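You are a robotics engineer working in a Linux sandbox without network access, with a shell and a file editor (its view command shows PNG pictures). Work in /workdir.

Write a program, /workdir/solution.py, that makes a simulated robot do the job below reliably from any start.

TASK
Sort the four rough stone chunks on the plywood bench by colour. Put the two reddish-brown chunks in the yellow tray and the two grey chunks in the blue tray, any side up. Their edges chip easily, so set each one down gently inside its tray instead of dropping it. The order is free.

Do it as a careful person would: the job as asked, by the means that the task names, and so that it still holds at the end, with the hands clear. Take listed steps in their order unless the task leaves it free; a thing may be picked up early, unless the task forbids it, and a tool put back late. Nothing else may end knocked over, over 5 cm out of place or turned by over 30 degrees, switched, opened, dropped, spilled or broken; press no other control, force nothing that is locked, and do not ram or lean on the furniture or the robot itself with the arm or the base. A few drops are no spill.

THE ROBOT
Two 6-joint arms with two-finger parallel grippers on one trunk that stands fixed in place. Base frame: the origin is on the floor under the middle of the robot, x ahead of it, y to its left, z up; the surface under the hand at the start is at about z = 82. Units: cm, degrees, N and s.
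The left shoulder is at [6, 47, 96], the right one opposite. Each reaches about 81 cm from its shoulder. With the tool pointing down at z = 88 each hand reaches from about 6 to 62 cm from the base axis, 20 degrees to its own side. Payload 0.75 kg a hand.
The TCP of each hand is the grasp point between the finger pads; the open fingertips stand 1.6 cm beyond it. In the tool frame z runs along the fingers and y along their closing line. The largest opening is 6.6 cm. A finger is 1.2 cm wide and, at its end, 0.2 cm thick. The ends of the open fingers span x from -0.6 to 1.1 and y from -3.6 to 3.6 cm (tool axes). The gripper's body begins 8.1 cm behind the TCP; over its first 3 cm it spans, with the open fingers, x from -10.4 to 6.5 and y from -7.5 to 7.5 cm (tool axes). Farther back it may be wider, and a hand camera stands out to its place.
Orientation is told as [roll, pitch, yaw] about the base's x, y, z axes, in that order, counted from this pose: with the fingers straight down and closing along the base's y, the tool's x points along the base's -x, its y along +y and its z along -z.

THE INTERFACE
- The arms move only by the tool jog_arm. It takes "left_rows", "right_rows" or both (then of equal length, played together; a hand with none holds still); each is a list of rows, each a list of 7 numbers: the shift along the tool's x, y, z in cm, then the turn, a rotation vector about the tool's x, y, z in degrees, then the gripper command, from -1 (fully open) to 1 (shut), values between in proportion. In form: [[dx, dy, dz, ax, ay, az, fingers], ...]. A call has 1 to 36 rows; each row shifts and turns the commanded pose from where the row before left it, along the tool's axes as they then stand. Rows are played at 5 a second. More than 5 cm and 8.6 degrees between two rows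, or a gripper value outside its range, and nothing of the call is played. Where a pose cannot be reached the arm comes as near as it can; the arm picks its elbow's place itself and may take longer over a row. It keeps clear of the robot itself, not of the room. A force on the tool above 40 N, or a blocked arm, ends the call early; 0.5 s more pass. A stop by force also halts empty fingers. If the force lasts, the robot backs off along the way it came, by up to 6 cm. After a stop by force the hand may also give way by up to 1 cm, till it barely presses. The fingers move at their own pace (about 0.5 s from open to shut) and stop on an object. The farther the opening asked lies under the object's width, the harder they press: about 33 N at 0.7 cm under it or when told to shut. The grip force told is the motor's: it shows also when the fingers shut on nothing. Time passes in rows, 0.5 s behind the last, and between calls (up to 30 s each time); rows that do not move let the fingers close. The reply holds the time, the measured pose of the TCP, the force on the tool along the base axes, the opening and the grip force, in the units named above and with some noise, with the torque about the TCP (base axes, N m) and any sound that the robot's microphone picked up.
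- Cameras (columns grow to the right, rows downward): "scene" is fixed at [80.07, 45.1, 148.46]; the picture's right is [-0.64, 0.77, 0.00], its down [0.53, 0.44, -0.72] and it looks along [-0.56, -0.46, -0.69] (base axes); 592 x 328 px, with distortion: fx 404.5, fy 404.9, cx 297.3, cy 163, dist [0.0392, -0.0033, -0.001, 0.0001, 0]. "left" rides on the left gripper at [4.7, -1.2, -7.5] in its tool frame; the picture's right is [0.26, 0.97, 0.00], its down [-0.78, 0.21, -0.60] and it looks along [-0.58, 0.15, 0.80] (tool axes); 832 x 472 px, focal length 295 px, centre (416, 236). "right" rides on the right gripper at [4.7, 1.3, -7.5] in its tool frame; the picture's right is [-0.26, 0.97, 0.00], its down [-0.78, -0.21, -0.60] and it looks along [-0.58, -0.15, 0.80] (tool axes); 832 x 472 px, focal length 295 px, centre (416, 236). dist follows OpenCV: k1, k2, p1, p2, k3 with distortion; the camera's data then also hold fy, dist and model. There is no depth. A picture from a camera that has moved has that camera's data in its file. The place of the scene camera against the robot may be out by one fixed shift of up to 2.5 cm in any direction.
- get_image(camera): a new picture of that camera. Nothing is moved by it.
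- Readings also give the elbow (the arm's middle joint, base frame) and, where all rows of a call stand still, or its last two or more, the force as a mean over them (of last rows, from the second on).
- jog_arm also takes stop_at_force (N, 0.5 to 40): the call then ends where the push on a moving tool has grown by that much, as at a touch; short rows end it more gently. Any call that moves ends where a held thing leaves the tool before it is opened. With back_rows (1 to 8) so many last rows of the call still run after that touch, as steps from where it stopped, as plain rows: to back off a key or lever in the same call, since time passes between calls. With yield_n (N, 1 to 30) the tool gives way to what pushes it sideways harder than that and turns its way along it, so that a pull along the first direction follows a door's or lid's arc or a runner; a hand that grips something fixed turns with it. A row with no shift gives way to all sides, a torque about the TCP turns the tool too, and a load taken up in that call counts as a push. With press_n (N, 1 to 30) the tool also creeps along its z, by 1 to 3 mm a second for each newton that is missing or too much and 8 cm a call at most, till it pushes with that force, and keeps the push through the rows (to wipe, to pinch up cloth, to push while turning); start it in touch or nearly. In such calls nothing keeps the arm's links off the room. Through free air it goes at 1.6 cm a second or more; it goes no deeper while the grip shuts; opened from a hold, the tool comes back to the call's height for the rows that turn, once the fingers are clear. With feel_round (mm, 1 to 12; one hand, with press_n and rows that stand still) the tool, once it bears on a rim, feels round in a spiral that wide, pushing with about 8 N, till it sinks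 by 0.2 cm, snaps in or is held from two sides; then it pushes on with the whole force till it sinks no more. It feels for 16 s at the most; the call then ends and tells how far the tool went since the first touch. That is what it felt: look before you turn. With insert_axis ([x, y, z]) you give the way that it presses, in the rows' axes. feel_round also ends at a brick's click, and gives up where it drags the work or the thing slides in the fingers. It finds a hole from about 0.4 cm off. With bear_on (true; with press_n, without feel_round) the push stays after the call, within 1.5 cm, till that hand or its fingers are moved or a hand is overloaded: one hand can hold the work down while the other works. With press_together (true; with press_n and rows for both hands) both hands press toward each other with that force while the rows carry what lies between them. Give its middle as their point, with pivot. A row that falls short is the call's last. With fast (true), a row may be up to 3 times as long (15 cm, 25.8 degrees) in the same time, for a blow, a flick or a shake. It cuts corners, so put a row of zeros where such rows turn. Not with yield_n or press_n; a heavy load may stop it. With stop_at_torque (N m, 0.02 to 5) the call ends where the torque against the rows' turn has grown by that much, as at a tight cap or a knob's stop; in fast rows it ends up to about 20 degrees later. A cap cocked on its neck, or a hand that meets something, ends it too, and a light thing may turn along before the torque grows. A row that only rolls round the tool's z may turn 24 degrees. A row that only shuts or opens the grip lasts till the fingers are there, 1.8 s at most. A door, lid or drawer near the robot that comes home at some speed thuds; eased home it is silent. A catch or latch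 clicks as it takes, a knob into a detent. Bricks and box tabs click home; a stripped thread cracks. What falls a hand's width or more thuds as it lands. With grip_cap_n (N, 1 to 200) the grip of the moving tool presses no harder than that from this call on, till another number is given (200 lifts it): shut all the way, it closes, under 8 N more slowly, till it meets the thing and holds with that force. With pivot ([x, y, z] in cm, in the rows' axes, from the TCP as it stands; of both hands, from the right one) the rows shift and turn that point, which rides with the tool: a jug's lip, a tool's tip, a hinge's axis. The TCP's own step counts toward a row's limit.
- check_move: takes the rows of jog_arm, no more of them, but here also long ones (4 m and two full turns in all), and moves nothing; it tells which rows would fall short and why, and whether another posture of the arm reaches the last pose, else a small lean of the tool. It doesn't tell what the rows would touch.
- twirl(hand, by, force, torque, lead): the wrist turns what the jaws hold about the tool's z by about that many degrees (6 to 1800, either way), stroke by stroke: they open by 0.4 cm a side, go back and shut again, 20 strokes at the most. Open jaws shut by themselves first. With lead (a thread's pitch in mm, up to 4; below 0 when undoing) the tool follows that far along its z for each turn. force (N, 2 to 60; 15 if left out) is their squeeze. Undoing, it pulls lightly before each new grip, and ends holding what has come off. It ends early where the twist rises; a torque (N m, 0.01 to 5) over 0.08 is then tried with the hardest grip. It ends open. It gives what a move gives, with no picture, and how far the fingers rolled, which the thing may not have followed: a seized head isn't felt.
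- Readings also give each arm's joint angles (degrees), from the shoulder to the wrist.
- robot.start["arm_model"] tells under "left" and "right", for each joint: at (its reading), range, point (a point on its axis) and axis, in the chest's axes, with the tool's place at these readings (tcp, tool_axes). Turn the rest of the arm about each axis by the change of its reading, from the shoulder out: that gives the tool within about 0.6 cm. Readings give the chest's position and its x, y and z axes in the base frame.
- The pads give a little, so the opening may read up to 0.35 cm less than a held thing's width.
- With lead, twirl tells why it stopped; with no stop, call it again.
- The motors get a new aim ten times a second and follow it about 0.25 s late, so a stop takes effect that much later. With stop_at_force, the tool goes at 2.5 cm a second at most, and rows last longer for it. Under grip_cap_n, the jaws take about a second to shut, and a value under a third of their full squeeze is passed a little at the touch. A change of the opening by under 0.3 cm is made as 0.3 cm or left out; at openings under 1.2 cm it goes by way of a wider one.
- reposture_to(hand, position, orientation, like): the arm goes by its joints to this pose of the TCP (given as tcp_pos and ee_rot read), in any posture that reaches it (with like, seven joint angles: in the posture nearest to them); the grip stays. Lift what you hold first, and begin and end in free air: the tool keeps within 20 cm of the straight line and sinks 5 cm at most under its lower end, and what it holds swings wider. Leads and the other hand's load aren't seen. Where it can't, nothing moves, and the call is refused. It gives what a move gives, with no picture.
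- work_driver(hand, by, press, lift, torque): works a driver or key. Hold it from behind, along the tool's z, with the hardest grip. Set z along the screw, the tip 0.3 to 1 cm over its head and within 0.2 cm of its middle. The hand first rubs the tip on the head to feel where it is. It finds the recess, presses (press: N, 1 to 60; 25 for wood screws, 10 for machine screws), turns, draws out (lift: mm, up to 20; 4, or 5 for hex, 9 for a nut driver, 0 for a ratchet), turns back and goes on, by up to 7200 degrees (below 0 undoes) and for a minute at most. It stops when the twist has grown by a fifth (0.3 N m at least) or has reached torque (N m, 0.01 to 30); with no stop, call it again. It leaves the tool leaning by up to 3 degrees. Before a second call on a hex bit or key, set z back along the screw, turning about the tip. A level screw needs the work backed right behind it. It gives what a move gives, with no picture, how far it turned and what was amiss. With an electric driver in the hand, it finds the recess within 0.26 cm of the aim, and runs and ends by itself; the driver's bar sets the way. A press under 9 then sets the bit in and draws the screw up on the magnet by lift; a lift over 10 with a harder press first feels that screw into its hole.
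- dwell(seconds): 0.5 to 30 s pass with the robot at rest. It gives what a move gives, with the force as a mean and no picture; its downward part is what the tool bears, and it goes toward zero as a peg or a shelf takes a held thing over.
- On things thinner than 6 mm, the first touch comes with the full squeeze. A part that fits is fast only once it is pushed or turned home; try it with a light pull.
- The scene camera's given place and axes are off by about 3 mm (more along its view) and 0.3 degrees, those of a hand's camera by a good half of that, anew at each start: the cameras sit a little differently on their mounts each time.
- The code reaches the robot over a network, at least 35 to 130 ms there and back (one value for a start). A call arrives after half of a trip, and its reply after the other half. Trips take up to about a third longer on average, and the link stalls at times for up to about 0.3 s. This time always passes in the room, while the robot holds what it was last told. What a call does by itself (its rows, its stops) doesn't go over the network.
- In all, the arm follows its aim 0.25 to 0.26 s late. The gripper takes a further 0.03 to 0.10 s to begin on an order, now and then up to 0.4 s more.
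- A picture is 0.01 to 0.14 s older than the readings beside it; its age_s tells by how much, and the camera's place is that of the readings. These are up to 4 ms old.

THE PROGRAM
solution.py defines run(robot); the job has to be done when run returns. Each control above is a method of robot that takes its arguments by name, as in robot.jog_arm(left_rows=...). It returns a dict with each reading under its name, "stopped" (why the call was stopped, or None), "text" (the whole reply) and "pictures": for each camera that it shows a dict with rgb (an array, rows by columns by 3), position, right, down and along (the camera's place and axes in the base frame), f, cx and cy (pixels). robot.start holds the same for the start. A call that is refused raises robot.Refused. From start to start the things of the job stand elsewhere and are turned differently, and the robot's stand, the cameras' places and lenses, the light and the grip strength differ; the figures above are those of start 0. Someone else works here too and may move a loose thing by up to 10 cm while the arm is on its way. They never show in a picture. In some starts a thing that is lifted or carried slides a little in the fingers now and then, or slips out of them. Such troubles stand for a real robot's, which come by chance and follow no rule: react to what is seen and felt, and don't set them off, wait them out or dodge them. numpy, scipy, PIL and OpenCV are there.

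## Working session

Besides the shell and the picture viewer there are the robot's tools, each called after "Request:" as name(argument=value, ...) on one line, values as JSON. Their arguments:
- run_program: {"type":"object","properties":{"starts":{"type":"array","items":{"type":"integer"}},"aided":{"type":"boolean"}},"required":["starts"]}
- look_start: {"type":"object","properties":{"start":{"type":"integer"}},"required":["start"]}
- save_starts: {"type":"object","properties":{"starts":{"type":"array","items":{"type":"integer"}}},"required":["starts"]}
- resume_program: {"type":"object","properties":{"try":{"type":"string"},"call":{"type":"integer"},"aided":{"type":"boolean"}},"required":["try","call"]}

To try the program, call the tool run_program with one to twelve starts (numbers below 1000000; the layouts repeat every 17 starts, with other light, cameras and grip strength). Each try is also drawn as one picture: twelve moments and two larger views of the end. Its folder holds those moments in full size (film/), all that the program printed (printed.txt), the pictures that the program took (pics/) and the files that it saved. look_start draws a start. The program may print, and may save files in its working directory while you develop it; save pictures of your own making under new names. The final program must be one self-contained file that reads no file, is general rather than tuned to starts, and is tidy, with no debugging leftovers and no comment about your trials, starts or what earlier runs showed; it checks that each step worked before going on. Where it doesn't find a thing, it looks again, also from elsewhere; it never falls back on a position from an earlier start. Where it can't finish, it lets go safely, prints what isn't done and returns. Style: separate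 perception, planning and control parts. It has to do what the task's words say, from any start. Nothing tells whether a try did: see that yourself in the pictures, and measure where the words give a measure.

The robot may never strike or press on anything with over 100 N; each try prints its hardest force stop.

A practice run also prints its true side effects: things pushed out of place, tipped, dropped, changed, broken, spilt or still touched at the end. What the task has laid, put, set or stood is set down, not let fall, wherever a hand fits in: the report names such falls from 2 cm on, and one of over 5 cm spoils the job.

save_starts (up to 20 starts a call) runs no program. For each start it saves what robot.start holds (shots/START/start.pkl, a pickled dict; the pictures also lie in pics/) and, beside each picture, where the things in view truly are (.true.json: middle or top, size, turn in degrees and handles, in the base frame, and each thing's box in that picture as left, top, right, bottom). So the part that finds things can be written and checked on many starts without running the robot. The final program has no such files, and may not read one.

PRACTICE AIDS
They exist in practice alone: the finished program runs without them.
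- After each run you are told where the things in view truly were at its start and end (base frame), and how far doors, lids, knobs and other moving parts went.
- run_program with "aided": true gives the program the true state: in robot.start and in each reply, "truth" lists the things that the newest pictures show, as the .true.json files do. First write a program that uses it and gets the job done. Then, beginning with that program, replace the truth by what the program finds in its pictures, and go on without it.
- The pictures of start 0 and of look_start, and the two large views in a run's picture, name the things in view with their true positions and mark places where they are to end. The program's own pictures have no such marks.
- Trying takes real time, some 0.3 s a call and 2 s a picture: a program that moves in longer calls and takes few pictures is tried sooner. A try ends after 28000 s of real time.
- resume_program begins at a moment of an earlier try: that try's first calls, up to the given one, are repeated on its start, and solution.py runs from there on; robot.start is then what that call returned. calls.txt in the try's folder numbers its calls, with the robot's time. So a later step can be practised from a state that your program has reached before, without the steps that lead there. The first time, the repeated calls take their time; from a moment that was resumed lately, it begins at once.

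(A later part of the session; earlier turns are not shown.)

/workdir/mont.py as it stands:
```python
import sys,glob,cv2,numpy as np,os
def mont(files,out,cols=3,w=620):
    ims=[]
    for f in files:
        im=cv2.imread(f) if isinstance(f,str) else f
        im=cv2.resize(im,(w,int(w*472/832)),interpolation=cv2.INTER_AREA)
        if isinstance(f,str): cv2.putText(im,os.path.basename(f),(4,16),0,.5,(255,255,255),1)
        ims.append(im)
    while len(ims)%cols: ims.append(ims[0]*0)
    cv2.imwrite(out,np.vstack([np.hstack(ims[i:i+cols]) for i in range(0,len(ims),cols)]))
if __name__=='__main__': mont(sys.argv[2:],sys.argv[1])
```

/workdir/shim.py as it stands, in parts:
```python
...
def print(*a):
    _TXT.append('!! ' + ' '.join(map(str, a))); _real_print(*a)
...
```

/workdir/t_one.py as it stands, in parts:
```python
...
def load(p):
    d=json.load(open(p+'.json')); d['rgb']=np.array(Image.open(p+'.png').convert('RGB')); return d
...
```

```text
truly, at the end (base frame, cm): rock sample middle [36.8, 24.2, 83.9], turned -177.0 degrees; parts tray middle [39.7, 24.3, 84.0], turned -6.0 degrees; rock sample middle [37.4, -23.6, 83.9], turned 165.0 degrees; parts tray middle [38.8, -21.6, 84.0], turned 56.0 degrees; rock sample middle [42.8, 23.6, 83.9], turned 12.0 degrees; rock sample middle [40.8, -18.6, 83.9], turned 58.0 degrees; red servo horn middle [55.6, 39.6, 86.3], turned to 50.0 degrees (shut -80.0, open 80.0); battery cell middle [55.3, -35.0, 85.2], turned -70.0 degrees; servo middle [55.3, 41.0, 83.8], turned -96.0 degrees; blue servo horn middle [55.0, 31.5, 86.3], turned to -40.0 degrees (shut -80.0, open 80.0); servo middle [55.3, 33.0, 83.8], turned -86.0 degrees; soldering station switch middle [53.8, -64.0, 86.0], turned to -0.0 degrees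 (shut 0.0, open 24.0); iron lead middle [39.7, -72.1, 82.7]; battery cell middle [55.3, -17.0, 85.2], turned -70.0 degrees; circuit board middle [55.5, 15.0, 82.8], turned -92.0 degrees; encoder test rig zero key middle [73.3, -51.0, 99.5], slid to -0.0 (shut 0.0, open 0.3)
truly, parts that move: blue servo horn turns from -80 (shut) to 80 (open) degrees: -40 at the start, -40 to -40 on the way, -40 at the end; red servo horn turns from -80 (shut) to 80 (open) degrees: 50 at the start, 50 to 50 on the way, 50 at the end; board programmer flash key slides from 0 (shut) to 3 (open) mm: -0 at the start, -0 to -0 on the way, -0 at the end; cell tester contact arm turns from 0 (shut) to 110 (open) degrees: 110 at the start, 110 to 110 on the way, 110 at the end; cell tester test key slides from 0 (shut) to 3 (open) mm: -0 at the start, -0 to -0 on the way, -0 at the end; encoder test rig handwheel turns from 0 (shut) to 360 (open) degrees: 0 at the start, 0 to 0 on the way, 0 at the end; servo tester dial turns from 0 (shut) to 120 (open) degrees: 0 at the start, 0 to 0 on the way, 0 at the end; board programmer safety lid turns from 0 (shut) to 100 (open) degrees: -0 at the start, -0 to -0 on the way, -0 at the end
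Done: 2 of 2 red chunks are known to lie in the yellow tray.
Done: 2 of 2 grey chunks are known to lie in the blue tray.

start 10221: the program ran to its end; ended at 190 s after 192 calls; force stops 0; side effects: none; picture: runs/029_start10221/film.png
truly, at the start (base frame, cm): rock sample middle [33.3, -1.6, 83.5], turned -101.0 degrees; parts tray middle [46.6, 25.9, 84.0], turned -82.0 degrees; rock sample middle [35.8, -9.4, 83.5], turned 58.0 degrees; parts tray middle [42.8, -24.4, 84.0], turned -120.0 degrees; rock sample middle [40.6, 13.2, 83.5], turned 148.0 degrees; rock sample middle [45.1, -9.7, 83.5], turned -151.0 degrees; blue servo horn middle [58.7, 24.8, 86.3], turned to -40.0 degrees (shut -80.0, open 80.0); circuit board middle [59.2, 8.3, 82.8], turned -92.0 degrees; servo middle [59.0, 26.3, 83.8], turned -86.0 degrees; red servo horn middle [59.3, 32.9, 86.3], turned to 50.0 degrees (shut -80.0, open 80.0); circuit board middle [59.2, -1.7, 82.8], turned -90.0 degrees; servo middle [59.0, 34.3, 83.8], turned -96.0 degrees; servo tester dial middle [70.0, 19.0, 88.2], turned to 0.0 degrees (shut 0.0, open 120.0); circuit board middle [59.2, -11.7, 82.8], turned -89.0 degrees; battery cell middle [59.0, -23.7, 85.2], turned -70.0 degrees; board programmer safety lid middle [71.3, -0.2, 87.6], turned to -0.0 degrees (shut 0.0, open 100.0)
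truly, at the end (base frame, cm): rock sample middle [45.9, 29.5, 83.9], turned -100.0 degrees; parts tray middle [46.3, 25.9, 84.0], turned -81.0 degrees; rock sample middle [45.2, -20.9, 83.9], turned -20.0 degrees; parts tray middle [42.9, -24.3, 84.0], turned -120.0 degrees; rock sample middle [46.6, 23.0, 83.9], turned 133.0 degrees; rock sample middle [42.0, -26.3, 83.9], turned -116.0 degrees; battery cell middle [59.0, -41.7, 85.2], turned -70.0 degrees; red servo horn middle [59.3, 32.9, 86.3], turned to 50.0 degrees (shut -80.0, open 80.0); servo middle [59.0, 34.3, 83.8], turned -96.0 degrees; battery cell middle [59.0, -23.7, 85.2], turned -70.0 degrees; servo middle [59.0, 26.3, 83.8], turned -86.0 degrees; soldering station switch middle [53.8, -69.0, 86.0], turned to -0.0 degrees (shut 0.0, open 24.0); iron lead middle [39.7, -77.1, 82.7]
truly, parts that move: blue servo horn turns from -80 (shut) to 80 (open) degrees: -40 at the start, -40 to -40 on the way, -40 at the end; red servo horn turns from -80 (shut) to 80 (open) degrees: 50 at the start, 50 to 50 on the way, 50 at the end; servo tester dial turns from 0 (shut) to 120 (open) degrees: 0 at the start, 0 to 0 on the way, 0 at the end; board programmer safety lid turns from 0 (shut) to 100 (open) degrees: -0 at the start, -0 to -0 on the way, -0 at the end; soldering station switch turns from 0 (shut) to 24 (open) degrees: -0 at the start, -0 to -0 on the way, -0 at the end; cell tester test key slides from 0 (shut) to 3 (open) mm: -0 at the start, -0 to -0 on the way, -0 at the end; cell tester contact arm turns from 0 (shut) to 110 (open) degrees: 110 at the start, 110 to 110 on the way, 110 at the end; board programmer flash key slides from 0 (shut) to 3 (open) mm: -0 at the start, -0 to -0 on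 the way, -0 at the end
Done: 2 of 2 red chunks are known to lie in the yellow tray.
Done: 2 of 2 grey chunks are known to lie in the blue tray.

start 10222: the program ran to its end; ended at 274 s after 268 calls; force stops 0; side effects: none; picture: runs/029_start10222/film.png
truly, at the start (base frame, cm): rock sample middle [43.6, -6.2, 83.5], turned -114.0 degrees; parts tray middle [39.8, 17.1, 84.0], turned 153.0 degrees; rock sample middle [39.8, -16.8, 83.5], turned -168.0 degrees; parts tray middle [43.4, -39.2, 84.0], turned -171.0 degrees; rock sample middle [52.3, -6.5, 83.5], turned 12.0 degrees; rock sample middle [48.1, -18.0, 83.5], turned 92.0 degrees; circuit board middle [59.2, 0.4, 82.8], turned -92.0 degrees; blue servo horn middle [58.7, 16.9, 86.3], turned to -40.0 degrees (shut -80.0, open 80.0); circuit board middle [59.2, -9.6, 82.8], turned -90.0 degrees; servo middle [59.0, 18.4, 83.8], turned -86.0 degrees; battery cell middle [59.0, -31.6, 85.2], turned -70.0 degrees; circuit board middle [59.2, -19.6, 82.8], turned -89.0 degrees; red servo horn middle [59.3, 25.0, 86.3], turned to 50.0 degrees (shut -80.0, open 80.0); board programmer flash key middle [69.2, -2.5, 86.5], slid to -0.0 (shut 0.0, open 0.3); servo middle [59.0, 26.4, 83.8], turned -96.0 degrees; board programmer safety lid middle [71.3, 9.8, 87.6], turned to -0.0 degrees (shut 0.0, open 100.0)
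truly, at the end (base frame, cm): rock sample middle [43.1, 15.7, 83.9], turned -57.0 degrees; parts tray middle [39.8, 17.5, 84.0], turned 153.0 degrees; rock sample middle [41.8, -39.2, 83.9], turned 175.0 degrees; parts tray middle [43.5, -39.2, 84.0], turned -171.0 degrees; rock sample middle [37.7, 18.5, 83.9], turned 0.0 degrees; rock sample middle [47.0, -38.1, 83.9], turned 79.0 degrees; soldering station switch middle [53.8, -59.0, 86.0], turned to -0.0 degrees (shut 0.0, open 24.0); iron lead middle [39.7, -67.1, 82.7]; battery cell middle [59.0, -49.6, 85.2], turned -70.0 degrees; battery cell middle [59.0, -31.6, 85.2], turned -70.0 degrees; red servo horn middle [59.3, 25.0, 86.3], turned to 50.0 degrees (shut -80.0, open 80.0); servo middle [59.0, 26.4, 83.8], turned -96.0 degrees; soldering station middle [62.0, -64.0, 87.5], turned -90.0 degrees; blue servo horn middle [58.7, 16.9, 86.3], turned to -40.0 degrees (shut -80.0, open 80.0); servo middle [59.0, 18.4, 83.8], turned -86.0 degrees; circuit board middle [59.2, -19.6, 82.8], turned -89.0 degrees
truly, parts that move: blue servo horn turns from -80 (shut) to 80 (open) degrees: -40 at the start, -40 to -40 on the way, -40 at the end; red servo horn turns from -80 (shut) to 80 (open) degrees: 50 at the start, 50 to 50 on the way, 50 at the end; board programmer flash key slides from 0 (shut) to 3 (open) mm: -0 at the start, -0 to -0 on the way, -0 at the end; board programmer safety lid turns from 0 (shut) to 100 (open) degrees: -0 at the start, -0 to -0 on the way, -0 at the end; cell tester contact arm turns from 0 (shut) to 110 (open) degrees: 110 at the start, 110 to 110 on the way, 110 at the end; cell tester test key slides from 0 (shut) to 3 (open) mm: -0 at the start, -0 to -0 on the way,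 -0 at the end; encoder test rig zero key slides from 0 (shut) to 3 (open) mm: -0 at the start, -0 to -0 on the way, -0 at the end; encoder test rig handwheel turns from 0 (shut) to 360 (open) degrees: 0 at the start, 0 to 0 on the way, 0 at the end
Done: 2 of 2 red chunks are known to lie in the yellow tray.
Done: 2 of 2 grey chunks are known to lie in the blue tray.

start 10223: the program ran to its end; ended at 456 s after 364 calls; force stops 0; side effects: rock on the floor; picture: runs/029_start10223/film.png
truly, at the start (base frame, cm): rock sample middle [42.8, 12.2, 83.5], turned -97.0 degrees; parts tray middle [45.2, 30.1, 84.0], turned 68.0 degrees; rock sample middle [41.2, 2.1, 83.5], turned -97.0 degrees; parts tray middle [43.9, -14.3, 84.0], turned 33.0 degrees; rock sample middle [50.2, 13.1, 83.5], turned -166.0 degrees; rock sample middle [55.6, 6.2, 83.5], turned 160.0 degrees; circuit board middle [64.2, 19.1, 82.8], turned -92.0 degrees; battery cell middle [64.0, -12.9, 85.2], turned -70.0 degrees; blue servo horn middle [63.7, 35.6, 86.3], turned to -40.0 degrees (shut -80.0, open 80.0); circuit board middle [64.2, 9.1, 82.8], turned -90.0 degrees; circuit board middle [64.2, -0.9, 82.8], turned -89.0 degrees; servo middle [64.0, 37.1, 83.8], turned -86.0 degrees; red servo horn middle [64.3, 43.7, 86.3], turned to 50.0 degrees (shut -80.0, open 80.0); battery cell middle [64.0, -30.9, 85.2], turned -70.0 degrees; servo tester dial middle [75.0, 24.0, 88.2], turned to 0.0 degrees (shut 0.0, open 120.0); servo middle [64.0, 45.1, 83.8], turned -96.0 degrees
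truly, at the end (base frame, cm): rock sample middle [46.4, 33.3, 83.9], turned -122.0 degrees; parts tray middle [45.3, 30.1, 84.0], turned 67.0 degrees; rock sample middle [46.8, -12.6, 83.9], turned -145.0 degrees; parts tray middle [44.0, -14.2, 84.0], turned 33.0 degrees; rock sample middle [43.9, 27.0, 83.9], turned 92.0 degrees; rock sample middle [44.6, 144.9, 2.3], turned 105.0 degrees; blue servo horn middle [63.7, 35.6, 86.3], turned to -40.0 degrees (shut -80.0, open 80.0); red servo horn middle [64.3, 43.7, 86.3], turned to 50.0 degrees (shut -80.0, open 80.0); iron lead middle [44.7, -72.1, 82.7]; servo middle [64.0, 45.1, 83.8], turned -96.0 degrees; servo middle [64.0, 37.1, 83.8], turned -86.0 degrees; soldering station switch middle [58.8, -64.0, 86.0], turned to -0.0 degrees (shut 0.0, open 24.0); battery cell middle [64.0, -30.9, 85.2], turned -70.0 degrees; soldering station heat dial middle [58.2, -70.8, 85.4], turned to 0.0 degrees (shut 0.0, open 120.0)
truly, parts that move: blue servo horn turns from -80 (shut) to 80 (open) degrees: -40 at the start, -40 to -40 on the way, -40 at the end; red servo horn turns from -80 (shut) to 80 (open) degrees: 50 at the start, 50 to 50 on the way, 50 at the end; servo tester dial turns from 0 (shut) to 120 (open) degrees: 0 at the start, 0 to 0 on the way, 0 at the end; board programmer flash key slides from 0 (shut) to 3 (open) mm: -0 at the start, -0 to -0 on the way, -0 at the end; soldering station switch turns from 0 (shut) to 24 (open) degrees: -0 at the start, -0 to -0 on the way, -0 at the end; soldering station heat dial turns from 0 (shut) to 120 (open) degrees: 0 at the start, 0 to 0 on the way, 0 at the end; cell tester contact arm turns from 0 (shut) to 110 (open) degrees: 110 at the start, 110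 to 110 on the way, 110 at the end; cell tester test key slides from 0 (shut) to 3 (open) mm: -0 at the start, -0 to -0 on the way, -0 at the end
the chunk is no longer where it was
the chunk slipped out of the fingers
the chunk slipped out of the fingers
no chunk lies where one was expected
no chunk lies where one was expected
no chunk lies where one was expected
no chunk lies where one was expected
Done: 2 of 2 red chunks are known to lie in the yellow tray.
Not done: 1 of 2 grey chunks are known to lie in the blue tray.

start 10224: the program ran to its end; ended at 223 s after 228 calls; force stops 0; side effects: none; picture: runs/029_start10224/film.png
truly, at the start (base frame, cm): rock sample middle [42.5, 15.6, 83.5], turned 33.0 degrees; parts tray middle [39.6, 29.8, 84.0], turned 122.0 degrees; rock sample middle [34.8, 3.6, 83.5], turned -140.0 degrees; parts tray middle [39.2, -24.6, 84.0], turned 5.0 degrees; rock sample middle [34.0, 11.9, 83.5], turned -132.0 degrees; rock sample middle [47.0, -6.6, 83.5], turned -136.0 degrees; blue servo horn middle [54.9, 26.5, 86.3], turned to -40.0 degrees (shut -80.0, open 80.0); servo middle [55.2, 28.0, 83.8], turned -86.0 degrees; circuit board middle [55.4, 10.0, 82.8], turned -92.0 degrees; circuit board middle [55.4, -10.0, 82.8], turned -89.0 degrees; battery cell middle [55.2, -22.0, 85.2], turned -70.0 degrees; circuit board middle [55.4, 0.0, 82.8], turned -90.0 degrees; servo middle [55.2, 36.0, 83.8], turned -96.0 degrees; servo tester dial middle [70.0, 19.0, 88.2], turned to 0.0 degrees (shut 0.0, open 120.0); board programmer flash key middle [69.2, -12.5, 86.5], slid to -0.0 (shut 0.0, open 0.3); battery cell middle [55.2, -40.0, 85.2], turned -70.0 degrees
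truly, at the end (base frame, cm): rock sample middle [41.6, 26.5, 83.9], turned -15.0 degrees; parts tray middle [39.7, 29.7, 84.0], turned 122.0 degrees; rock sample middle [35.6, -24.6, 83.9], turned 129.0 degrees; parts tray middle [38.8, -24.5, 84.0], turned 6.0 degrees; rock sample middle [38.2, 31.9, 83.9], turned -64.0 degrees; rock sample middle [41.9, -23.9, 83.9], turned -125.0 degrees; battery cell middle [55.2, -40.0, 85.2], turned -70.0 degrees; servo middle [55.2, 36.0, 83.8], turned -96.0 degrees; blue servo horn middle [54.9, 26.5, 86.3], turned to -40.0 degrees (shut -80.0, open 80.0); servo middle [55.2, 28.0, 83.8], turned -86.0 degrees; battery cell middle [55.2, -22.0, 85.2], turned -70.0 degrees; iron lead middle [39.7, -77.1, 82.7]
truly, parts that move: blue servo horn turns from -80 (shut) to 80 (open) degrees: -40 at the start, -40 to -40 on the way, -40 at the end; servo tester dial turns from 0 (shut) to 120 (open) degrees: 0 at the start, 0 to 0 on the way, 0 at the end; board programmer flash key slides from 0 (shut) to 3 (open) mm: -0 at the start, -0 to -0 on the way, -0 at the end; board programmer safety lid turns from 0 (shut) to 100 (open) degrees: -0 at the start, -0 to -0 on the way, -0 at the end; cell tester contact arm turns from 0 (shut) to 110 (open) degrees: 110 at the start, 110 to 110 on the way, 110 at the end; cell tester test key slides from 0 (shut) to 3 (open) mm: -0 at the start, -0 to -0 on the way, -0 at the end; board programmer firmware dial turns from 0 (shut) to 120 (open) degrees: 0 at the start, 0 to 0 on the way, 0 at the end; red servo horn turns from -80 (shut) to 80 (open) degrees: 50 at the start, 50 to 50 on the way, 50 at the end
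the chunk is no longer where it was
the chunk slipped out of the fingers
no chunk lies where one was expected
Done: 2 of 2 red chunks are known to lie in the yellow tray.
Done: 2 of 2 grey chunks are known to lie in the blue tray.

start 10225: the program ran to its end; ended at 223 s after 201 calls; force stops 0; side effects: none; picture: runs/029_start10225/film.png
truly, at the start (base frame, cm): rock sample middle [36.1, 6.1, 83.5], turned 128.0 degrees; parts tray middle [38.3, 22.5, 84.0], turned -42.0 degrees; rock sample middle [35.4, -2.5, 83.5], turned -107.0 degrees; parts tray middle [40.0, -22.5, 84.0], turned 90.0 degrees; rock sample middle [44.4, 3.7, 83.5], turned -172.0 degrees; rock sample middle [46.6, -3.7, 83.5], turned 38.0 degrees; battery cell middle [54.1, -22.0, 85.2], turned -70.0 degrees; circuit board middle [54.3, -10.0, 82.8], turned -89.0 degrees; battery cell middle [54.1, -40.0, 85.2], turned -70.0 degrees; blue servo horn middle [53.8, 26.5, 86.3], turned to -40.0 degrees (shut -80.0, open 80.0); circuit board middle [54.3, 0.0, 82.8], turned -90.0 degrees; circuit board middle [54.3, 10.0, 82.8], turned -92.0 degrees; servo middle [54.1, 28.0, 83.8], turned -86.0 degrees; board programmer flash key middle [69.2, -12.5, 86.5], slid to -0.0 (shut 0.0, open 0.3); red servo horn middle [54.4, 34.6, 86.3], turned to 50.0 degrees (shut -80.0, open 80.0); cell tester contact arm middle [72.4, -25.0, 93.5], turned to 110.0 degrees (shut 0.0, open 110.0)
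truly, at the end (base frame, cm): rock sample middle [41.4, 20.0, 83.9], turned -160.0 degrees; parts tray middle [38.4, 22.4, 84.0], turned -42.0 degrees; rock sample middle [39.8, -19.1, 83.9], turned -89.0 degrees; parts tray middle [39.6, -22.6, 84.0], turned 89.0 degrees; rock sample middle [36.8, 24.0, 83.9], turned 147.0 degrees; rock sample middle [39.7, -25.7, 83.9], turned 66.0 degrees; battery cell middle [54.1, -40.0, 85.2], turned -70.0 degrees; red servo horn middle [54.4, 34.6, 86.3], turned to 50.0 degrees (shut -80.0, open 80.0); blue servo horn middle [53.8, 26.5, 86.3], turned to -40.0 degrees (shut -80.0, open 80.0); servo middle [54.1, 28.0, 83.8], turned -86.0 degrees; battery cell middle [54.1, -22.0, 85.2], turned -70.0 degrees; iron lead middle [39.7, -77.1, 82.7]
truly, parts that move: blue servo horn turns from -80 (shut) to 80 (open) degrees: -40 at the start, -40 to -40 on the way, -40 at the end; board programmer flash key slides from 0 (shut) to 3 (open) mm: -0 at the start, -0 to -0 on the way, -0 at the end; red servo horn turns from -80 (shut) to 80 (open) degrees: 50 at the start, 50 to 50 on the way, 50 at the end; cell tester contact arm turns from 0 (shut) to 110 (open) degrees: 110 at the start, 110 to 110 on the way, 110 at the end; cell tester test key slides from 0 (shut) to 3 (open) mm: -0 at the start, -0 to -0 on the way, -0 at the end; board programmer safety lid turns from 0 (shut) to 100 (open) degrees: -0 at the start, -0 to -0 on the way, -0 at the end; servo tester dial turns from 0 (shut) to 120 (open) degrees: 0 at the start, 0 to 0 on the way, 0 at the end; board programmer firmware dial turns from 0 (shut) to 120 (open) degrees: 0 at the start, 0 to 0 on the way, 0 at the end
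the chunk is no longer where it was
Done: 2 of 2 red chunks are known to lie in the yellow tray.
Done: 2 of 2 grey chunks are known to lie in the blue tray.

start 10226: the program ran to its end; ended at 270 s after 234 calls; force stops 0; side effects: none; picture: runs/029_start10226/film.png
truly, at the start (base frame, cm): rock sample middle [35.2, 8.6, 83.5], turned 22.0 degrees; parts tray middle [37.4, 33.4, 84.0], turned 69.0 degrees; rock sample middle [37.0, 0.8, 83.5], turned -56.0 degrees; parts tray middle [44.3, -18.3, 84.0], turned 80.0 degrees; rock sample middle [46.6, 12.4, 83.5], turned 14.0 degrees; rock sample middle [48.1, 2.4, 83.5], turned -85.0 degrees; battery cell middle [55.4, -17.0, 85.2], turned -70.0 degrees; circuit board middle [55.6, -5.0, 82.8], turned -89.0 degrees; circuit board middle [55.6, 5.0, 82.8], turned -90.0 degrees; blue servo horn middle [55.1, 31.5, 86.3], turned to -40.0 degrees (shut -80.0, open 80.0); battery cell middle [55.4, -35.0, 85.2], turned -70.0 degrees; circuit board middle [55.6, 15.0, 82.8], turned -92.0 degrees; servo middle [55.4, 33.0, 83.8], turned -86.0 degrees; board programmer flash key middle [69.2, -7.5, 86.5], slid to -0.0 (shut 0.0, open 0.3); cell tester contact arm middle [72.4, -20.0, 93.5], turned to 110.0 degrees (shut 0.0, open 110.0); red servo horn middle [55.7, 39.6, 86.3], turned to 50.0 degrees (shut -80.0, open 80.0)
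truly, at the end (base frame, cm): rock sample middle [36.4, 30.7, 83.9], turned -119.0 degrees; parts tray middle [36.9, 33.6, 84.0], turned 69.0 degrees; rock sample middle [45.2, -14.5, 83.9], turned -113.0 degrees; parts tray middle [44.4, -18.2, 84.0], turned 80.0 degrees; rock sample middle [39.0, 36.9, 83.9], turned 45.0 degrees; rock sample middle [44.0, -21.1, 83.9], turned -98.0 degrees; red servo horn middle [55.7, 39.6, 86.3], turned to 50.0 degrees (shut -80.0, open 80.0); servo middle [55.4, 41.0, 83.8], turned -96.0 degrees; blue servo horn middle [55.1, 31.5, 86.3], turned to -40.0 degrees (shut -80.0, open 80.0); battery cell middle [55.4, -35.0, 85.2], turned -70.0 degrees; servo middle [55.4, 33.0, 83.8], turned -86.0 degrees; soldering station switch middle [53.8, -64.0, 86.0], turned to -0.0 degrees (shut 0.0, open 24.0); iron lead middle [39.7, -72.1, 82.7]; battery cell middle [55.4, -17.0, 85.2], turned -70.0 degrees; soldering station heat dial middle [53.2, -70.8, 85.4], turned to 0.0 degrees (shut 0.0, open 120.0); circuit board middle [55.6, 15.0, 82.8], turned -92.0 degrees
truly, parts that move: blue servo horn turns from -80 (shut) to 80 (open) degrees: -40 at the start, -40 to -40 on the way, -40 at the end; board programmer flash key slides from 0 (shut) to 3 (open) mm: -0 at the start, -0 to -0 on the way, -0 at the end; cell tester contact arm turns from 0 (shut) to 110 (open) degrees: 110 at the start, 110 to 110 on the way, 110 at the end; red servo horn turns from -80 (shut) to 80 (open) degrees: 50 at the start, 50 to 50 on the way, 50 at the end; soldering station switch turns from 0 (shut) to 24 (open) degrees: -0 at the start, -0 to -0 on the way, -0 at the end; soldering station heat dial turns from 0 (shut) to 120 (open) degrees: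 0 at the start, 0 to 0 on the way, 0 at the end; cell tester test key slides from 0 (shut) to 3 (open) mm: -0 at the start, -0 to -0 on the way, -0 at the end; servo tester dial turns from 0 (shut) to 120 (open) degrees: 0 at the start, 0 to 0 on the way, 0 at the end
Done: 2 of 2 red chunks are known to lie in the yellow tray.
Done: 2 of 2 grey chunks are known to lie in the blue tray.

start 10227: the program ran to its end; ended at 253 s after 230 calls; force stops 0; side effects: none; picture: runs/029_start10227/film.png
truly, at the start (base frame, cm): rock sample middle [44.8, 9.2, 83.5], turned -80.0 degrees; parts tray middle [46.5, 36.5, 84.0], turned -139.0 degrees; rock sample middle [37.8, -4.9, 83.5], turned -93.0 degrees; parts tray middle [50.9, -18.6, 84.0], turned 3.0 degrees; rock sample middle [54.1, 14.1, 83.5], turned 0.0 degrees; rock sample middle [56.4, 8.0, 83.5], turned -2.0 degrees; blue servo horn middle [63.7, 35.3, 86.3], turned to -40.0 degrees (shut -80.0, open 80.0); circuit board middle [64.2, 18.8, 82.8], turned -92.0 degrees; servo middle [64.0, 36.8, 83.8], turned -86.0 degrees; circuit board middle [64.2, 8.8, 82.8], turned -90.0 degrees; red servo horn middle [64.3, 43.4, 86.3], turned to 50.0 degrees (shut -80.0, open 80.0); servo middle [64.0, 44.8, 83.8], turned -96.0 degrees; servo tester dial middle [75.0, 24.0, 88.2], turned to 0.0 degrees (shut 0.0, open 120.0); circuit board middle [64.2, -1.2, 82.8], turned -89.0 degrees; battery cell middle [64.0, -13.2, 85.2], turned -70.0 degrees
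truly, at the end (base frame, cm): rock sample middle [48.9, 38.2, 83.9], turned -86.0 degrees; parts tray middle [46.6, 36.5, 84.0], turned -139.0 degrees; rock sample middle [54.2, -17.9, 83.9], turned 175.0 degrees; parts tray middle [51.0, -18.6, 84.0], turned 3.0 degrees; rock sample middle [44.3, 34.4, 83.9], turned 70.0 degrees; rock sample middle [48.5, -18.4, 83.9], turned 6.0 degrees; red servo horn middle [64.3, 43.4, 86.3], turned to 50.0 degrees (shut -80.0, open 80.0); blue servo horn middle [63.7, 35.3, 86.3], turned to -40.0 degrees (shut -80.0, open 80.0); servo middle [64.0, 44.8, 83.8], turned -96.0 degrees; iron lead middle [44.7, -72.1, 82.7]; servo middle [64.0, 36.8, 83.8], turned -86.0 degrees; soldering station switch middle [58.8, -64.0, 86.0], turned to -0.0 degrees (shut 0.0, open 24.0); battery cell middle [64.0, -31.2, 85.2], turned -70.0 degrees; soldering station heat dial middle [58.2, -70.8, 85.4], turned to 0.0 degrees (shut 0.0, open 120.0)
truly, parts that move: blue servo horn turns from -80 (shut) to 80 (open) degrees: -40 at the start, -40 to -40 on the way, -40 at the end; red servo horn turns from -80 (shut) to 80 (open) degrees: 50 at the start, 50 to 50 on the way, 50 at the end; servo tester dial turns from 0 (shut) to 120 (open) degrees: 0 at the start, 0 to 0 on the way, 0 at the end; soldering station switch turns from 0 (shut) to 24 (open) degrees: -0 at the start, -0 to -0 on the way, -0 at the end; soldering station heat dial turns from 0 (shut) to 120 (open) degrees: 0 at the start, 0 to 0 on the way, 0 at the end; cell tester contact arm turns from 0 (shut) to 110 (open) degrees: 110 at the start, 110 to 110 on the way, 110 at the end; cell tester test key slides from 0 (shut) to 3 (open) mm: -0 at the start, -0 to -0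 on the way, -0 at the end; board programmer flash key slides from 0 (shut) to 3 (open) mm: -0 at the start, -0 to -0 on the way, -0 at the end
Done: 2 of 2 red chunks are known to lie in the yellow tray.
Done: 2 of 2 grey chunks are known to lie in the blue tray.

start 10228: the program ran to its end; ended at 218 s after 202 calls; force stops 0; side effects: none; picture: runs/029_start10228/film.png
truly, at the start (base frame, cm): rock sample middle [33.8, 3.9, 83.5], turned 2.0 degrees; parts tray middle [37.9, 18.3, 84.0], turned 65.0 degrees; rock sample middle [37.8, -2.8, 83.5], turned -159.0 degrees; parts tray middle [44.6, -27.3, 84.0], turned 91.0 degrees; rock sample middle [46.6, 3.8, 83.5], turned -140.0 degrees; rock sample middle [45.6, -6.7, 83.5], turned -76.0 degrees; battery cell middle [54.9, -22.0, 85.2], turned -70.0 degrees; blue servo horn middle [54.6, 26.5, 86.3], turned to -40.0 degrees (shut -80.0, open 80.0); circuit board middle [55.1, 10.0, 82.8], turned -92.0 degrees; servo middle [54.9, 28.0, 83.8], turned -86.0 degrees; circuit board middle [55.1, -10.0, 82.8], turned -89.0 degrees; circuit board middle [55.1, 0.0, 82.8], turned -90.0 degrees; red servo horn middle [55.2, 34.6, 86.3], turned to 50.0 degrees (shut -80.0, open 80.0); servo middle [54.9, 36.0, 83.8], turned -96.0 degrees; battery cell middle [54.9, -40.0, 85.2], turned -70.0 degrees; servo tester dial middle [70.0, 19.0, 88.2], turned to 0.0 degrees (shut 0.0, open 120.0)
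truly, at the end (base frame, cm): rock sample middle [36.6, 14.2, 83.9], turned 46.0 degrees; parts tray middle [38.0, 18.1, 84.0], turned 65.0 degrees; rock sample middle [45.1, -23.5, 83.9], turned 123.0 degrees; parts tray middle [44.8, -27.2, 84.0], turned 90.0 degrees; rock sample middle [39.1, 19.7, 83.9], turned 91.0 degrees; rock sample middle [44.8, -29.7, 83.9], turned -84.0 degrees; battery cell middle [54.9, -40.0, 85.2], turned -70.0 degrees; servo middle [54.9, 36.0, 83.8], turned -96.0 degrees; blue servo horn middle [54.6, 26.5, 86.3], turned to -40.0 degrees (shut -80.0, open 80.0); servo middle [54.9, 28.0, 83.8], turned -86.0 degrees; battery cell middle [54.9, -22.0, 85.2], turned -70.0 degrees; iron lead middle [39.7, -77.1, 82.7]
truly, parts that move: blue servo horn turns from -80 (shut) to 80 (open) degrees: -40 at the start, -40 to -40 on the way, -40 at the end; red servo horn turns from -80 (shut) to 80 (open) degrees: 50 at the start, 50 to 50 on the way, 50 at the end; servo tester dial turns from 0 (shut) to 120 (open) degrees: 0 at the start, 0 to 0 on the way, 0 at the end; board programmer flash key slides from 0 (shut) to 3 (open) mm: -0 at the start, -0 to -0 on the way, -0 at the end; cell tester test key slides from 0 (shut) to 3 (open) mm: -0 at the start, -0 to -0 on the way, -0 at the end; cell tester contact arm turns from 0 (shut) to 110 (open) degrees: 110 at the start, 110 to 110 on the way, 110 at the end; soldering station switch turns from 0 (shut) to 24 (open) degrees: -0 at the start, -0 to -0 on the way, -0 at the end; board programmer safety lid turns from 0 (shut) to 100 (open) degrees: -0 at the start, -0 to -0 on the way, -0 at the end
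the chunk is no longer where it was
Done: 2 of 2 red chunks are known to lie in the yellow tray.
Done: 2 of 2 grey chunks are known to lie in the blue tray.
```

View /workdir/runs/029_start10223/film.png

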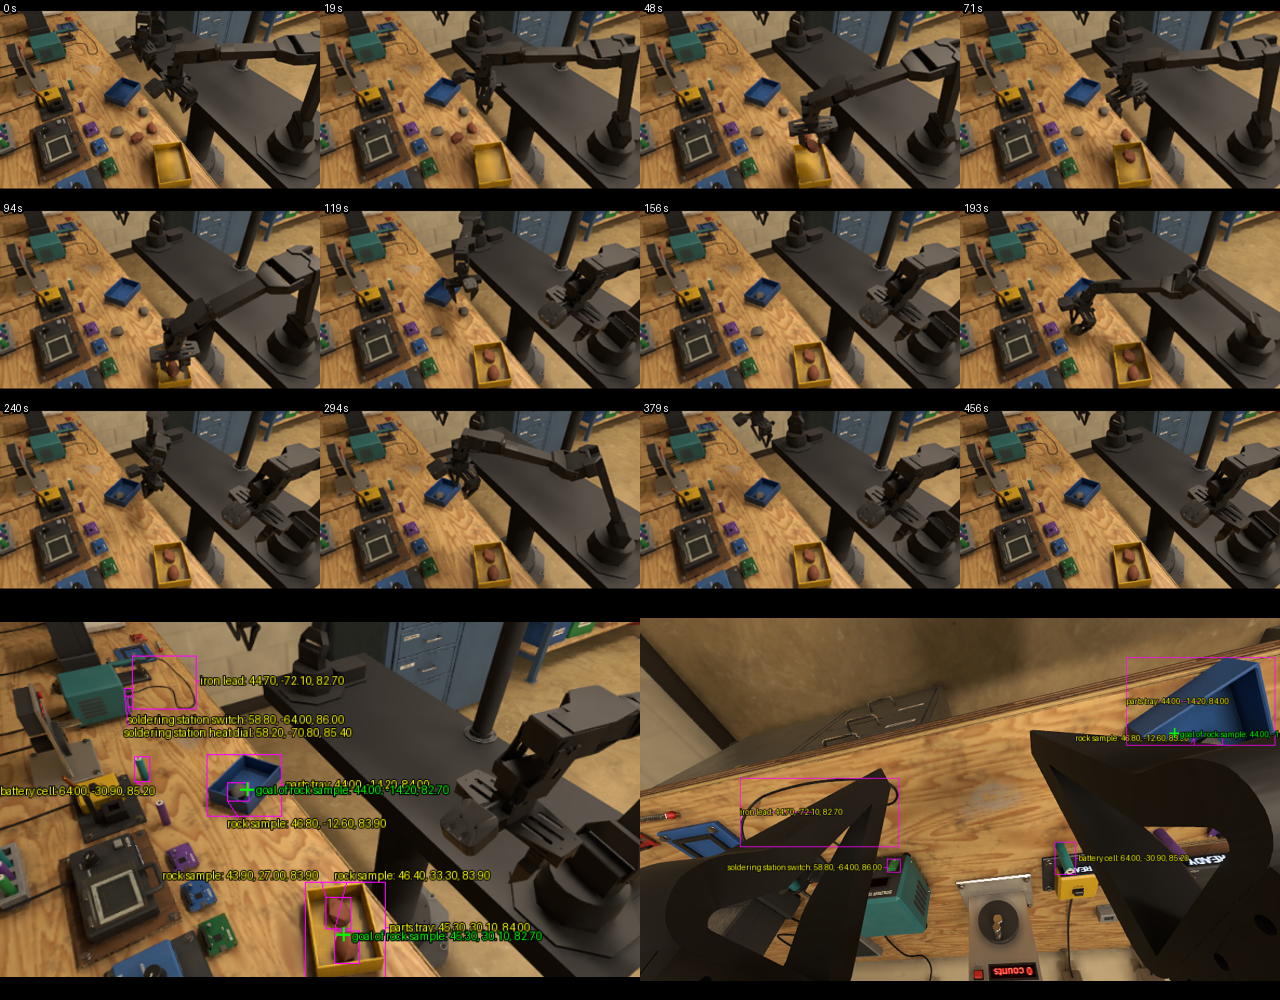

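```bash
cd /workdir/runs/029_start10223 && cat calls.txt | awk '{printf "%s:%s%s ", $1,$2,($4=="get_image"?"I":"")}'; echo; ls pics | grep png | tr '\n' ' '; cat /workdir/shim.py; cat /workdir/mk.sh
```

```text
1:2.7 2:5.9 3:6.0I 4:9.0 5:9.1I 6:12.2 7:15.9 8:16.0I 9:18.8 10:18.9I 11:21.7 12:21.8I 13:23.2 14:23.2I 15:24.6 16:27.2 17:27.2I 18:28.9 19:29.0I 20:30.4 21:30.5I 22:31.5 23:32.4 24:33.1 25:34.0 26:34.7 27:35.5 28:36.2 29:37.0 30:37.7 31:37.8I 32:39.5 33:41.4 34:44.6 35:44.6I 36:46.0 37:46.0I 38:47.9 39:48.0I 40:50.4 41:51.1 42:51.9 43:52.6 44:53.4 45:54.1 46:54.9 47:55.7 48:56.4 49:57.2 50:57.9 51:58.7 52:59.4 53:60.2 54:61.0 55:61.0I 56:62.5 57:64.2 58:65.8 59:65.8I 60:68.6 61:68.7I 62:71.2 63:71.2I 64:72.7 65:72.7I 66:73.7 67:74.5 68:75.2 69:76.0 70:76.7 71:77.5 72:78.2 73:79.0 74:79.8 75:80.6 76:80.7I 77:82.3 78:84.3 79:86.5 80:86.5I 81:88.0 82:88.0I 83:89.7 84:90.5 85:91.3 86:92.0 87:92.8 88:93.5 89:94.3 90:95.0 91:95.8 92:96.5 93:97.3 94:98.0 95:98.8 96:99.6 97:100.3 98:100.4I 99:102.2 100:104.2 101:109.5 102:109.6I 103:112.4 104:116.0 105:116.0I 106:117.8 107:117.9I 108:119.3 109:119.3I 110:120.4 111:121.1 112:121.9 113:122.6 114:123.4 115:124.1 116:124.9 117:125.6 118:126.4 119:126.4I 120:128.0 121:130.0 122:132.3 123:132.4I 124:134.0 125:134.1I 126:136.1 127:136.2I 128:138.1 129:138.9 130:139.6 131:140.4 132:141.1 133:141.9 134:142.7 135:143.4 136:144.2 137:144.9 138:145.7 139:146.4 140:147.2 141:147.9 142:148.7 143:148.7I 144:150.2 145:151.9 146:153.5 147:153.5I 148:156.5 149:159.9 150:159.9I 151:162.2 152:162.2I 153:165.2 154:165.2I 155:166.7 156:166.7I 157:167.7 158:168.5 159:169.2 160:170.0 161:170.7 162:171.5 163:172.2 164:173.0 165:173.9 166:173.9I 167:175.1 168:177.3 169:178.5 170:180.8 171:180.9I 172:183.2 173:183.2I 174:186.3 175:186.3I 176:187.8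 177:187.8I 178:188.8 179:189.6 180:190.3 181:191.1 182:191.8 183:192.6 184:193.3 185:194.1 186:194.8 187:195.6 188:195.6I 189:197.3 190:199.3 191:201.2 192:202.2 193:203.2 194:203.9 195:204.7 196:205.4 197:206.2 198:206.9 199:207.7 200:208.4 201:209.2 202:210.0 203:210.7 204:211.5 205:212.2 206:213.0 207:213.7 208:214.9 209:216.8 210:220.6 211:224.2 212:224.3I 213:227.3 214:227.4I 215:228.8 216:228.8I 217:229.8 218:230.6 219:231.4 220:232.1 221:232.9 222:233.6 223:234.4 224:235.1 225:235.2I 226:236.9 227:239.2 228:240.4 229:242.6 230:242.6I 231:244.6 232:244.6I 233:248.3 234:249.8 235:249.9I 236:251.5 237:254.2 238:254.3I 239:257.3 240:259.8 241:259.9I 242:262.6 243:262.7I 244:266.1 245:266.1I 246:269.4 247:272.6 248:272.7I 249:275.9 250:278.0 251:278.1I 252:280.3 253:282.5 254:282.5I 255:284.7 256:286.1 257:286.1I 258:287.5 259:288.9 260:288.9I 261:290.4 262:293.6 263:293.6I 264:296.9 265:300.0 266:300.1I 267:303.3 268:306.0 269:306.1I 270:308.7 271:311.2 272:311.3I 273:313.9 274:316.1 275:316.1I 276:318.3 277:320.6 278:320.7I 279:322.9 280:326.0 281:326.1I 282:329.3 283:332.5 284:332.5I 285:335.8 286:337.9 287:338.0I 288:340.3 289:342.4 290:342.5I 291:344.9 292:344.9I 293:347.4 294:347.4I 295:350.5 296:353.0 297:353.1I 298:355.9 299:356.0I 300:357.1 301:358.0 302:358.1I 303:359.1 304:359.1I 305:362.7 306:362.7I 307:366.0 308:369.1 309:369.2I 310:372.4 311:374.6 312:374.6I 313:376.9 314:379.0 315:379.1I 316:381.3 317:382.7 318:382.7I 319:384.1 320:385.5 321:385.5I 322:387.0 323:390.1 324:390.2I 325:393.4 326:396.7 327:396.7I 328:399.9 329:402.6 330:402.6I 331:405.2 332:407.8 333:407.8I 334:410.5 335:412.6 336:412.7I 337:414.9 338:417.1 339:417.1I 340:419.3 341:422.5 342:422.6I 343:425.8 344:428.9 345:429.0I 346:432.3 347:434.4 348:434.5I 349:436.7 350:438.9 351:438.9I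 352:441.4 353:441.4I 354:443.9 355:443.9I 356:447.0 357:449.6 358:449.6I 359:452.4 360:452.5I 361:453.5 362:454.5 363:454.5I 364:455.6 
000_left.png 000_right.png 000_scene.png 004_scene.png 006_right.png 010_left.png 013_left.png 015_left.png 017_left.png 021_left.png 023_left.png 026_left.png 037_left.png 042_left.png 044_left.png 047_left.png 065_left.png 070_left.png 072_left.png 075_left.png 077_left.png 089_left.png 094_left.png 097_left.png 115_left.png 120_left.png 124_right.png 126_right.png 129_right.png 140_right.png 145_right.png 147_right.png 149_right.png 167_right.png 171_right.png 175_left.png 177_left.png 180_left.png 182_left.png 192_left.png 198_left.png 201_left.png 203_left.png 205_left.png 217_left.png 243_right.png 246_right.png 248_right.png 257_right.png 263_right.png 265_right.png 268_left.png 272_right.png 275_left.png 277_scene.png 279_left.png 282_right.png 286_left.png 289_right.png 292_left.png 295_right.png 299_left.png 302_right.png 305_left.png 309_right.png 312_left.png 315_right.png 318_left.png 322_right.png 325_left.png 328_right.png 330_right.png 333_right.png 336_left.png 338_left.png 341_right.png 343_scene.png 345_left.png 348_right.png 351_left.png 355_right.png 358_left.png 361_right.png 364_left.png 367_right.png 371_left.png 374_right.png 377_left.png 380_right.png 384_left.png 387_right.png 390_left.png 393_right.png 395_right.png 397_right.png 401_left.png 403_left.png 406_right.png 

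# ---------------------------------------------------------------- development shim
import pickle as _pk, time as _tm, traceback as _tb
np.set_printoptions(precision=2, suppress=True, linewidth=200)
_LOG, _TXT, _AIM = [], [], [0]
_jog0 = Arm._jog
def _jog1(self, poses, **k):
    _AIM[0] = poses[-1].position
    return _jog0(self, poses, **k)
Arm._jog = _jog1
_real_run, _real_print = run, print
def print(*a):
    _TXT.append('!! ' + ' '.join(map(str, a))); _real_print(*a)
def _t(*a): _TXT.append(' '.join(map(str, a)))
class _Spy:
    def __init__(s, r): s.r = r; s.start = r.start; s.Refused = r.Refused; s.n = 0; s.truth = r.start.get('truth')
    def __getattr__(s, name):
        def f(**k):
            r = getattr(s.r, name)(**k); s.n += 1
            _LOG.append((s.n, name, k, {a: ({c: {x: y for x, y in p.items() if x != 'rgb'} for c, p in b.items()} if a == 'pictures' else b) for a, b in r.items()}))
            if name == 'jog_arm':
                h = 'left' if 'left_rows' in k else 'right'
                _t(f"  {s.n} t{r['time_s']} {h[0]} n{len(k[h+'_rows'])}", r[h+'_tcp_pos'], r[h+'_ee_rot'], 'lag', np.array(r[h+'_tcp_pos']) - _AIM[0], 'F', r[h+'_ft_force'], 'gap', r[h+'_finger_gap'], r[h+'_gripper_force'], (r['stopped'] or '')[:150], *[f'{a}={b}' for a, b in r.items() if 'sound' in a])
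            else: _t(f'  {s.n} pic', k.get('camera'))
            return r
        return f
def _short(x):
    if isinstance(x, Chunk): return f'<{x.colour} {x.centre} w{int(x.whole)} t{int(x.in_tray)} s{x.score:.2f} a{polygon_area(x.shape):.0f}>'
    if isinstance(x, Tray): return f'<{x.colour} {x.centre} {x.yaw % 180:.0f}>'
    if isinstance(x, TrayFit): return f'{_short(x.tray)} skew {x.skew} doubt {x.doubt:.2f}'
    if isinstance(x, Grasp): return f'<grasp yaw {x.yaw:.0f} p {x.pitch} r {x.roll} w {x.width:.2f} o {x.opening:.2f}>'
    if isinstance(x, Pose): return f'<{x.position} {x.yaw:.0f} {x.tilt}>'
    if isinstance(x, (list, tuple)): return '[' + ', '.join(map(_short, x)) + ']'
    if isinstance(x, float): return f'{x:.2f}'
    if isinstance(x, (View, Camera, Arm, Sorter, Reach)): return '.'
    return str(x)
def _wrap(owner, name, args=False):
    f = owner[name] if isinstance(owner, dict) else getattr(owner, name)
    def g(*a, **k):
        if args: _t('>>', name, _short(a[1:]))
        t = _tm.process_time(); r = f(*a, **k); t = _tm.process_time() - t
        if not args or r is not None: _t('    ', name, '->', _short(r), f'({t:.1f}s)' if t > .5 else '')
        return r
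    if isinstance(owner, dict): owner[name] = g
    else: setattr(owner, name, g)
for _n in ('fit_tray', 'triangulate', 'plan_grasp', 'plan_set_down', 'plan_stopover'): _wrap(globals(), _n)
_wrap(View, 'chunks')
for _n in ('survey', 'scan', 'inspect_tray', 'move_chunk', 'put_in_tray', 'put_on_bench'): _wrap(Sorter, _n, True)
_wrap(Arm, 'feel_down', True)
def run(robot):
    try: _real_run(_Spy(robot))
    except Exception: print(_tb.format_exc())
    finally:
        open('trace.txt', 'w').write('\n'.join(_TXT) + '\n')
        _pk.dump(({k: v for k, v in robot.start.items()}, _LOG), open('log.pkl', 'wb'))
#!/bin/bash
cd /workdir; cat src/p*.py > solution.py; [ "$1" = final ] || cat shim.py >> solution.py; python -c "import solution" && wc -l solution.py
```

```bash
cd /workdir/runs/029_start10223/pics && python3 /workdir/mont.py /workdir/v_10223.png 177_left.png 182_left.png 192_left.png 198_left.png 201_left.png 205_left.png 217_left.png 243_right.png 246_right.png 248_right.png 257_right.png 263_right.png 265_right.png 268_left.png 277_scene.png; python3 - <<'E'
import json
for n in '243_right 246_right 248_right 257_right 263_right 265_right'.split():
    d=json.load(open(n+'.json')); print(n,{k:v for k,v in d.items() if k in('position','along')})
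E
```

```text
243_right {'position': [33.18, -5.9, 105.15], 'along': [0.4919, 0.4217, -0.7617]}
246_right {'position': [28.56, 3.29, 102.04], 'along': [0.8083, -0.1724, -0.5631]}
248_right {'position': [30.67, 4.01, 94.54], 'along': [0.7831, -0.2232, -0.5805]}
257_right {'position': [33.21, 3.53, 90.06], 'along': [0.7638, -0.2094, -0.6106]}
263_right {'position': [35.94, -17.73, 106.55], 'along': [0.5665, 0.167, -0.807]}
265_right {'position': [32.41, -6.92, 105.52], 'along': [0.494, 0.4393, -0.7504]}
```

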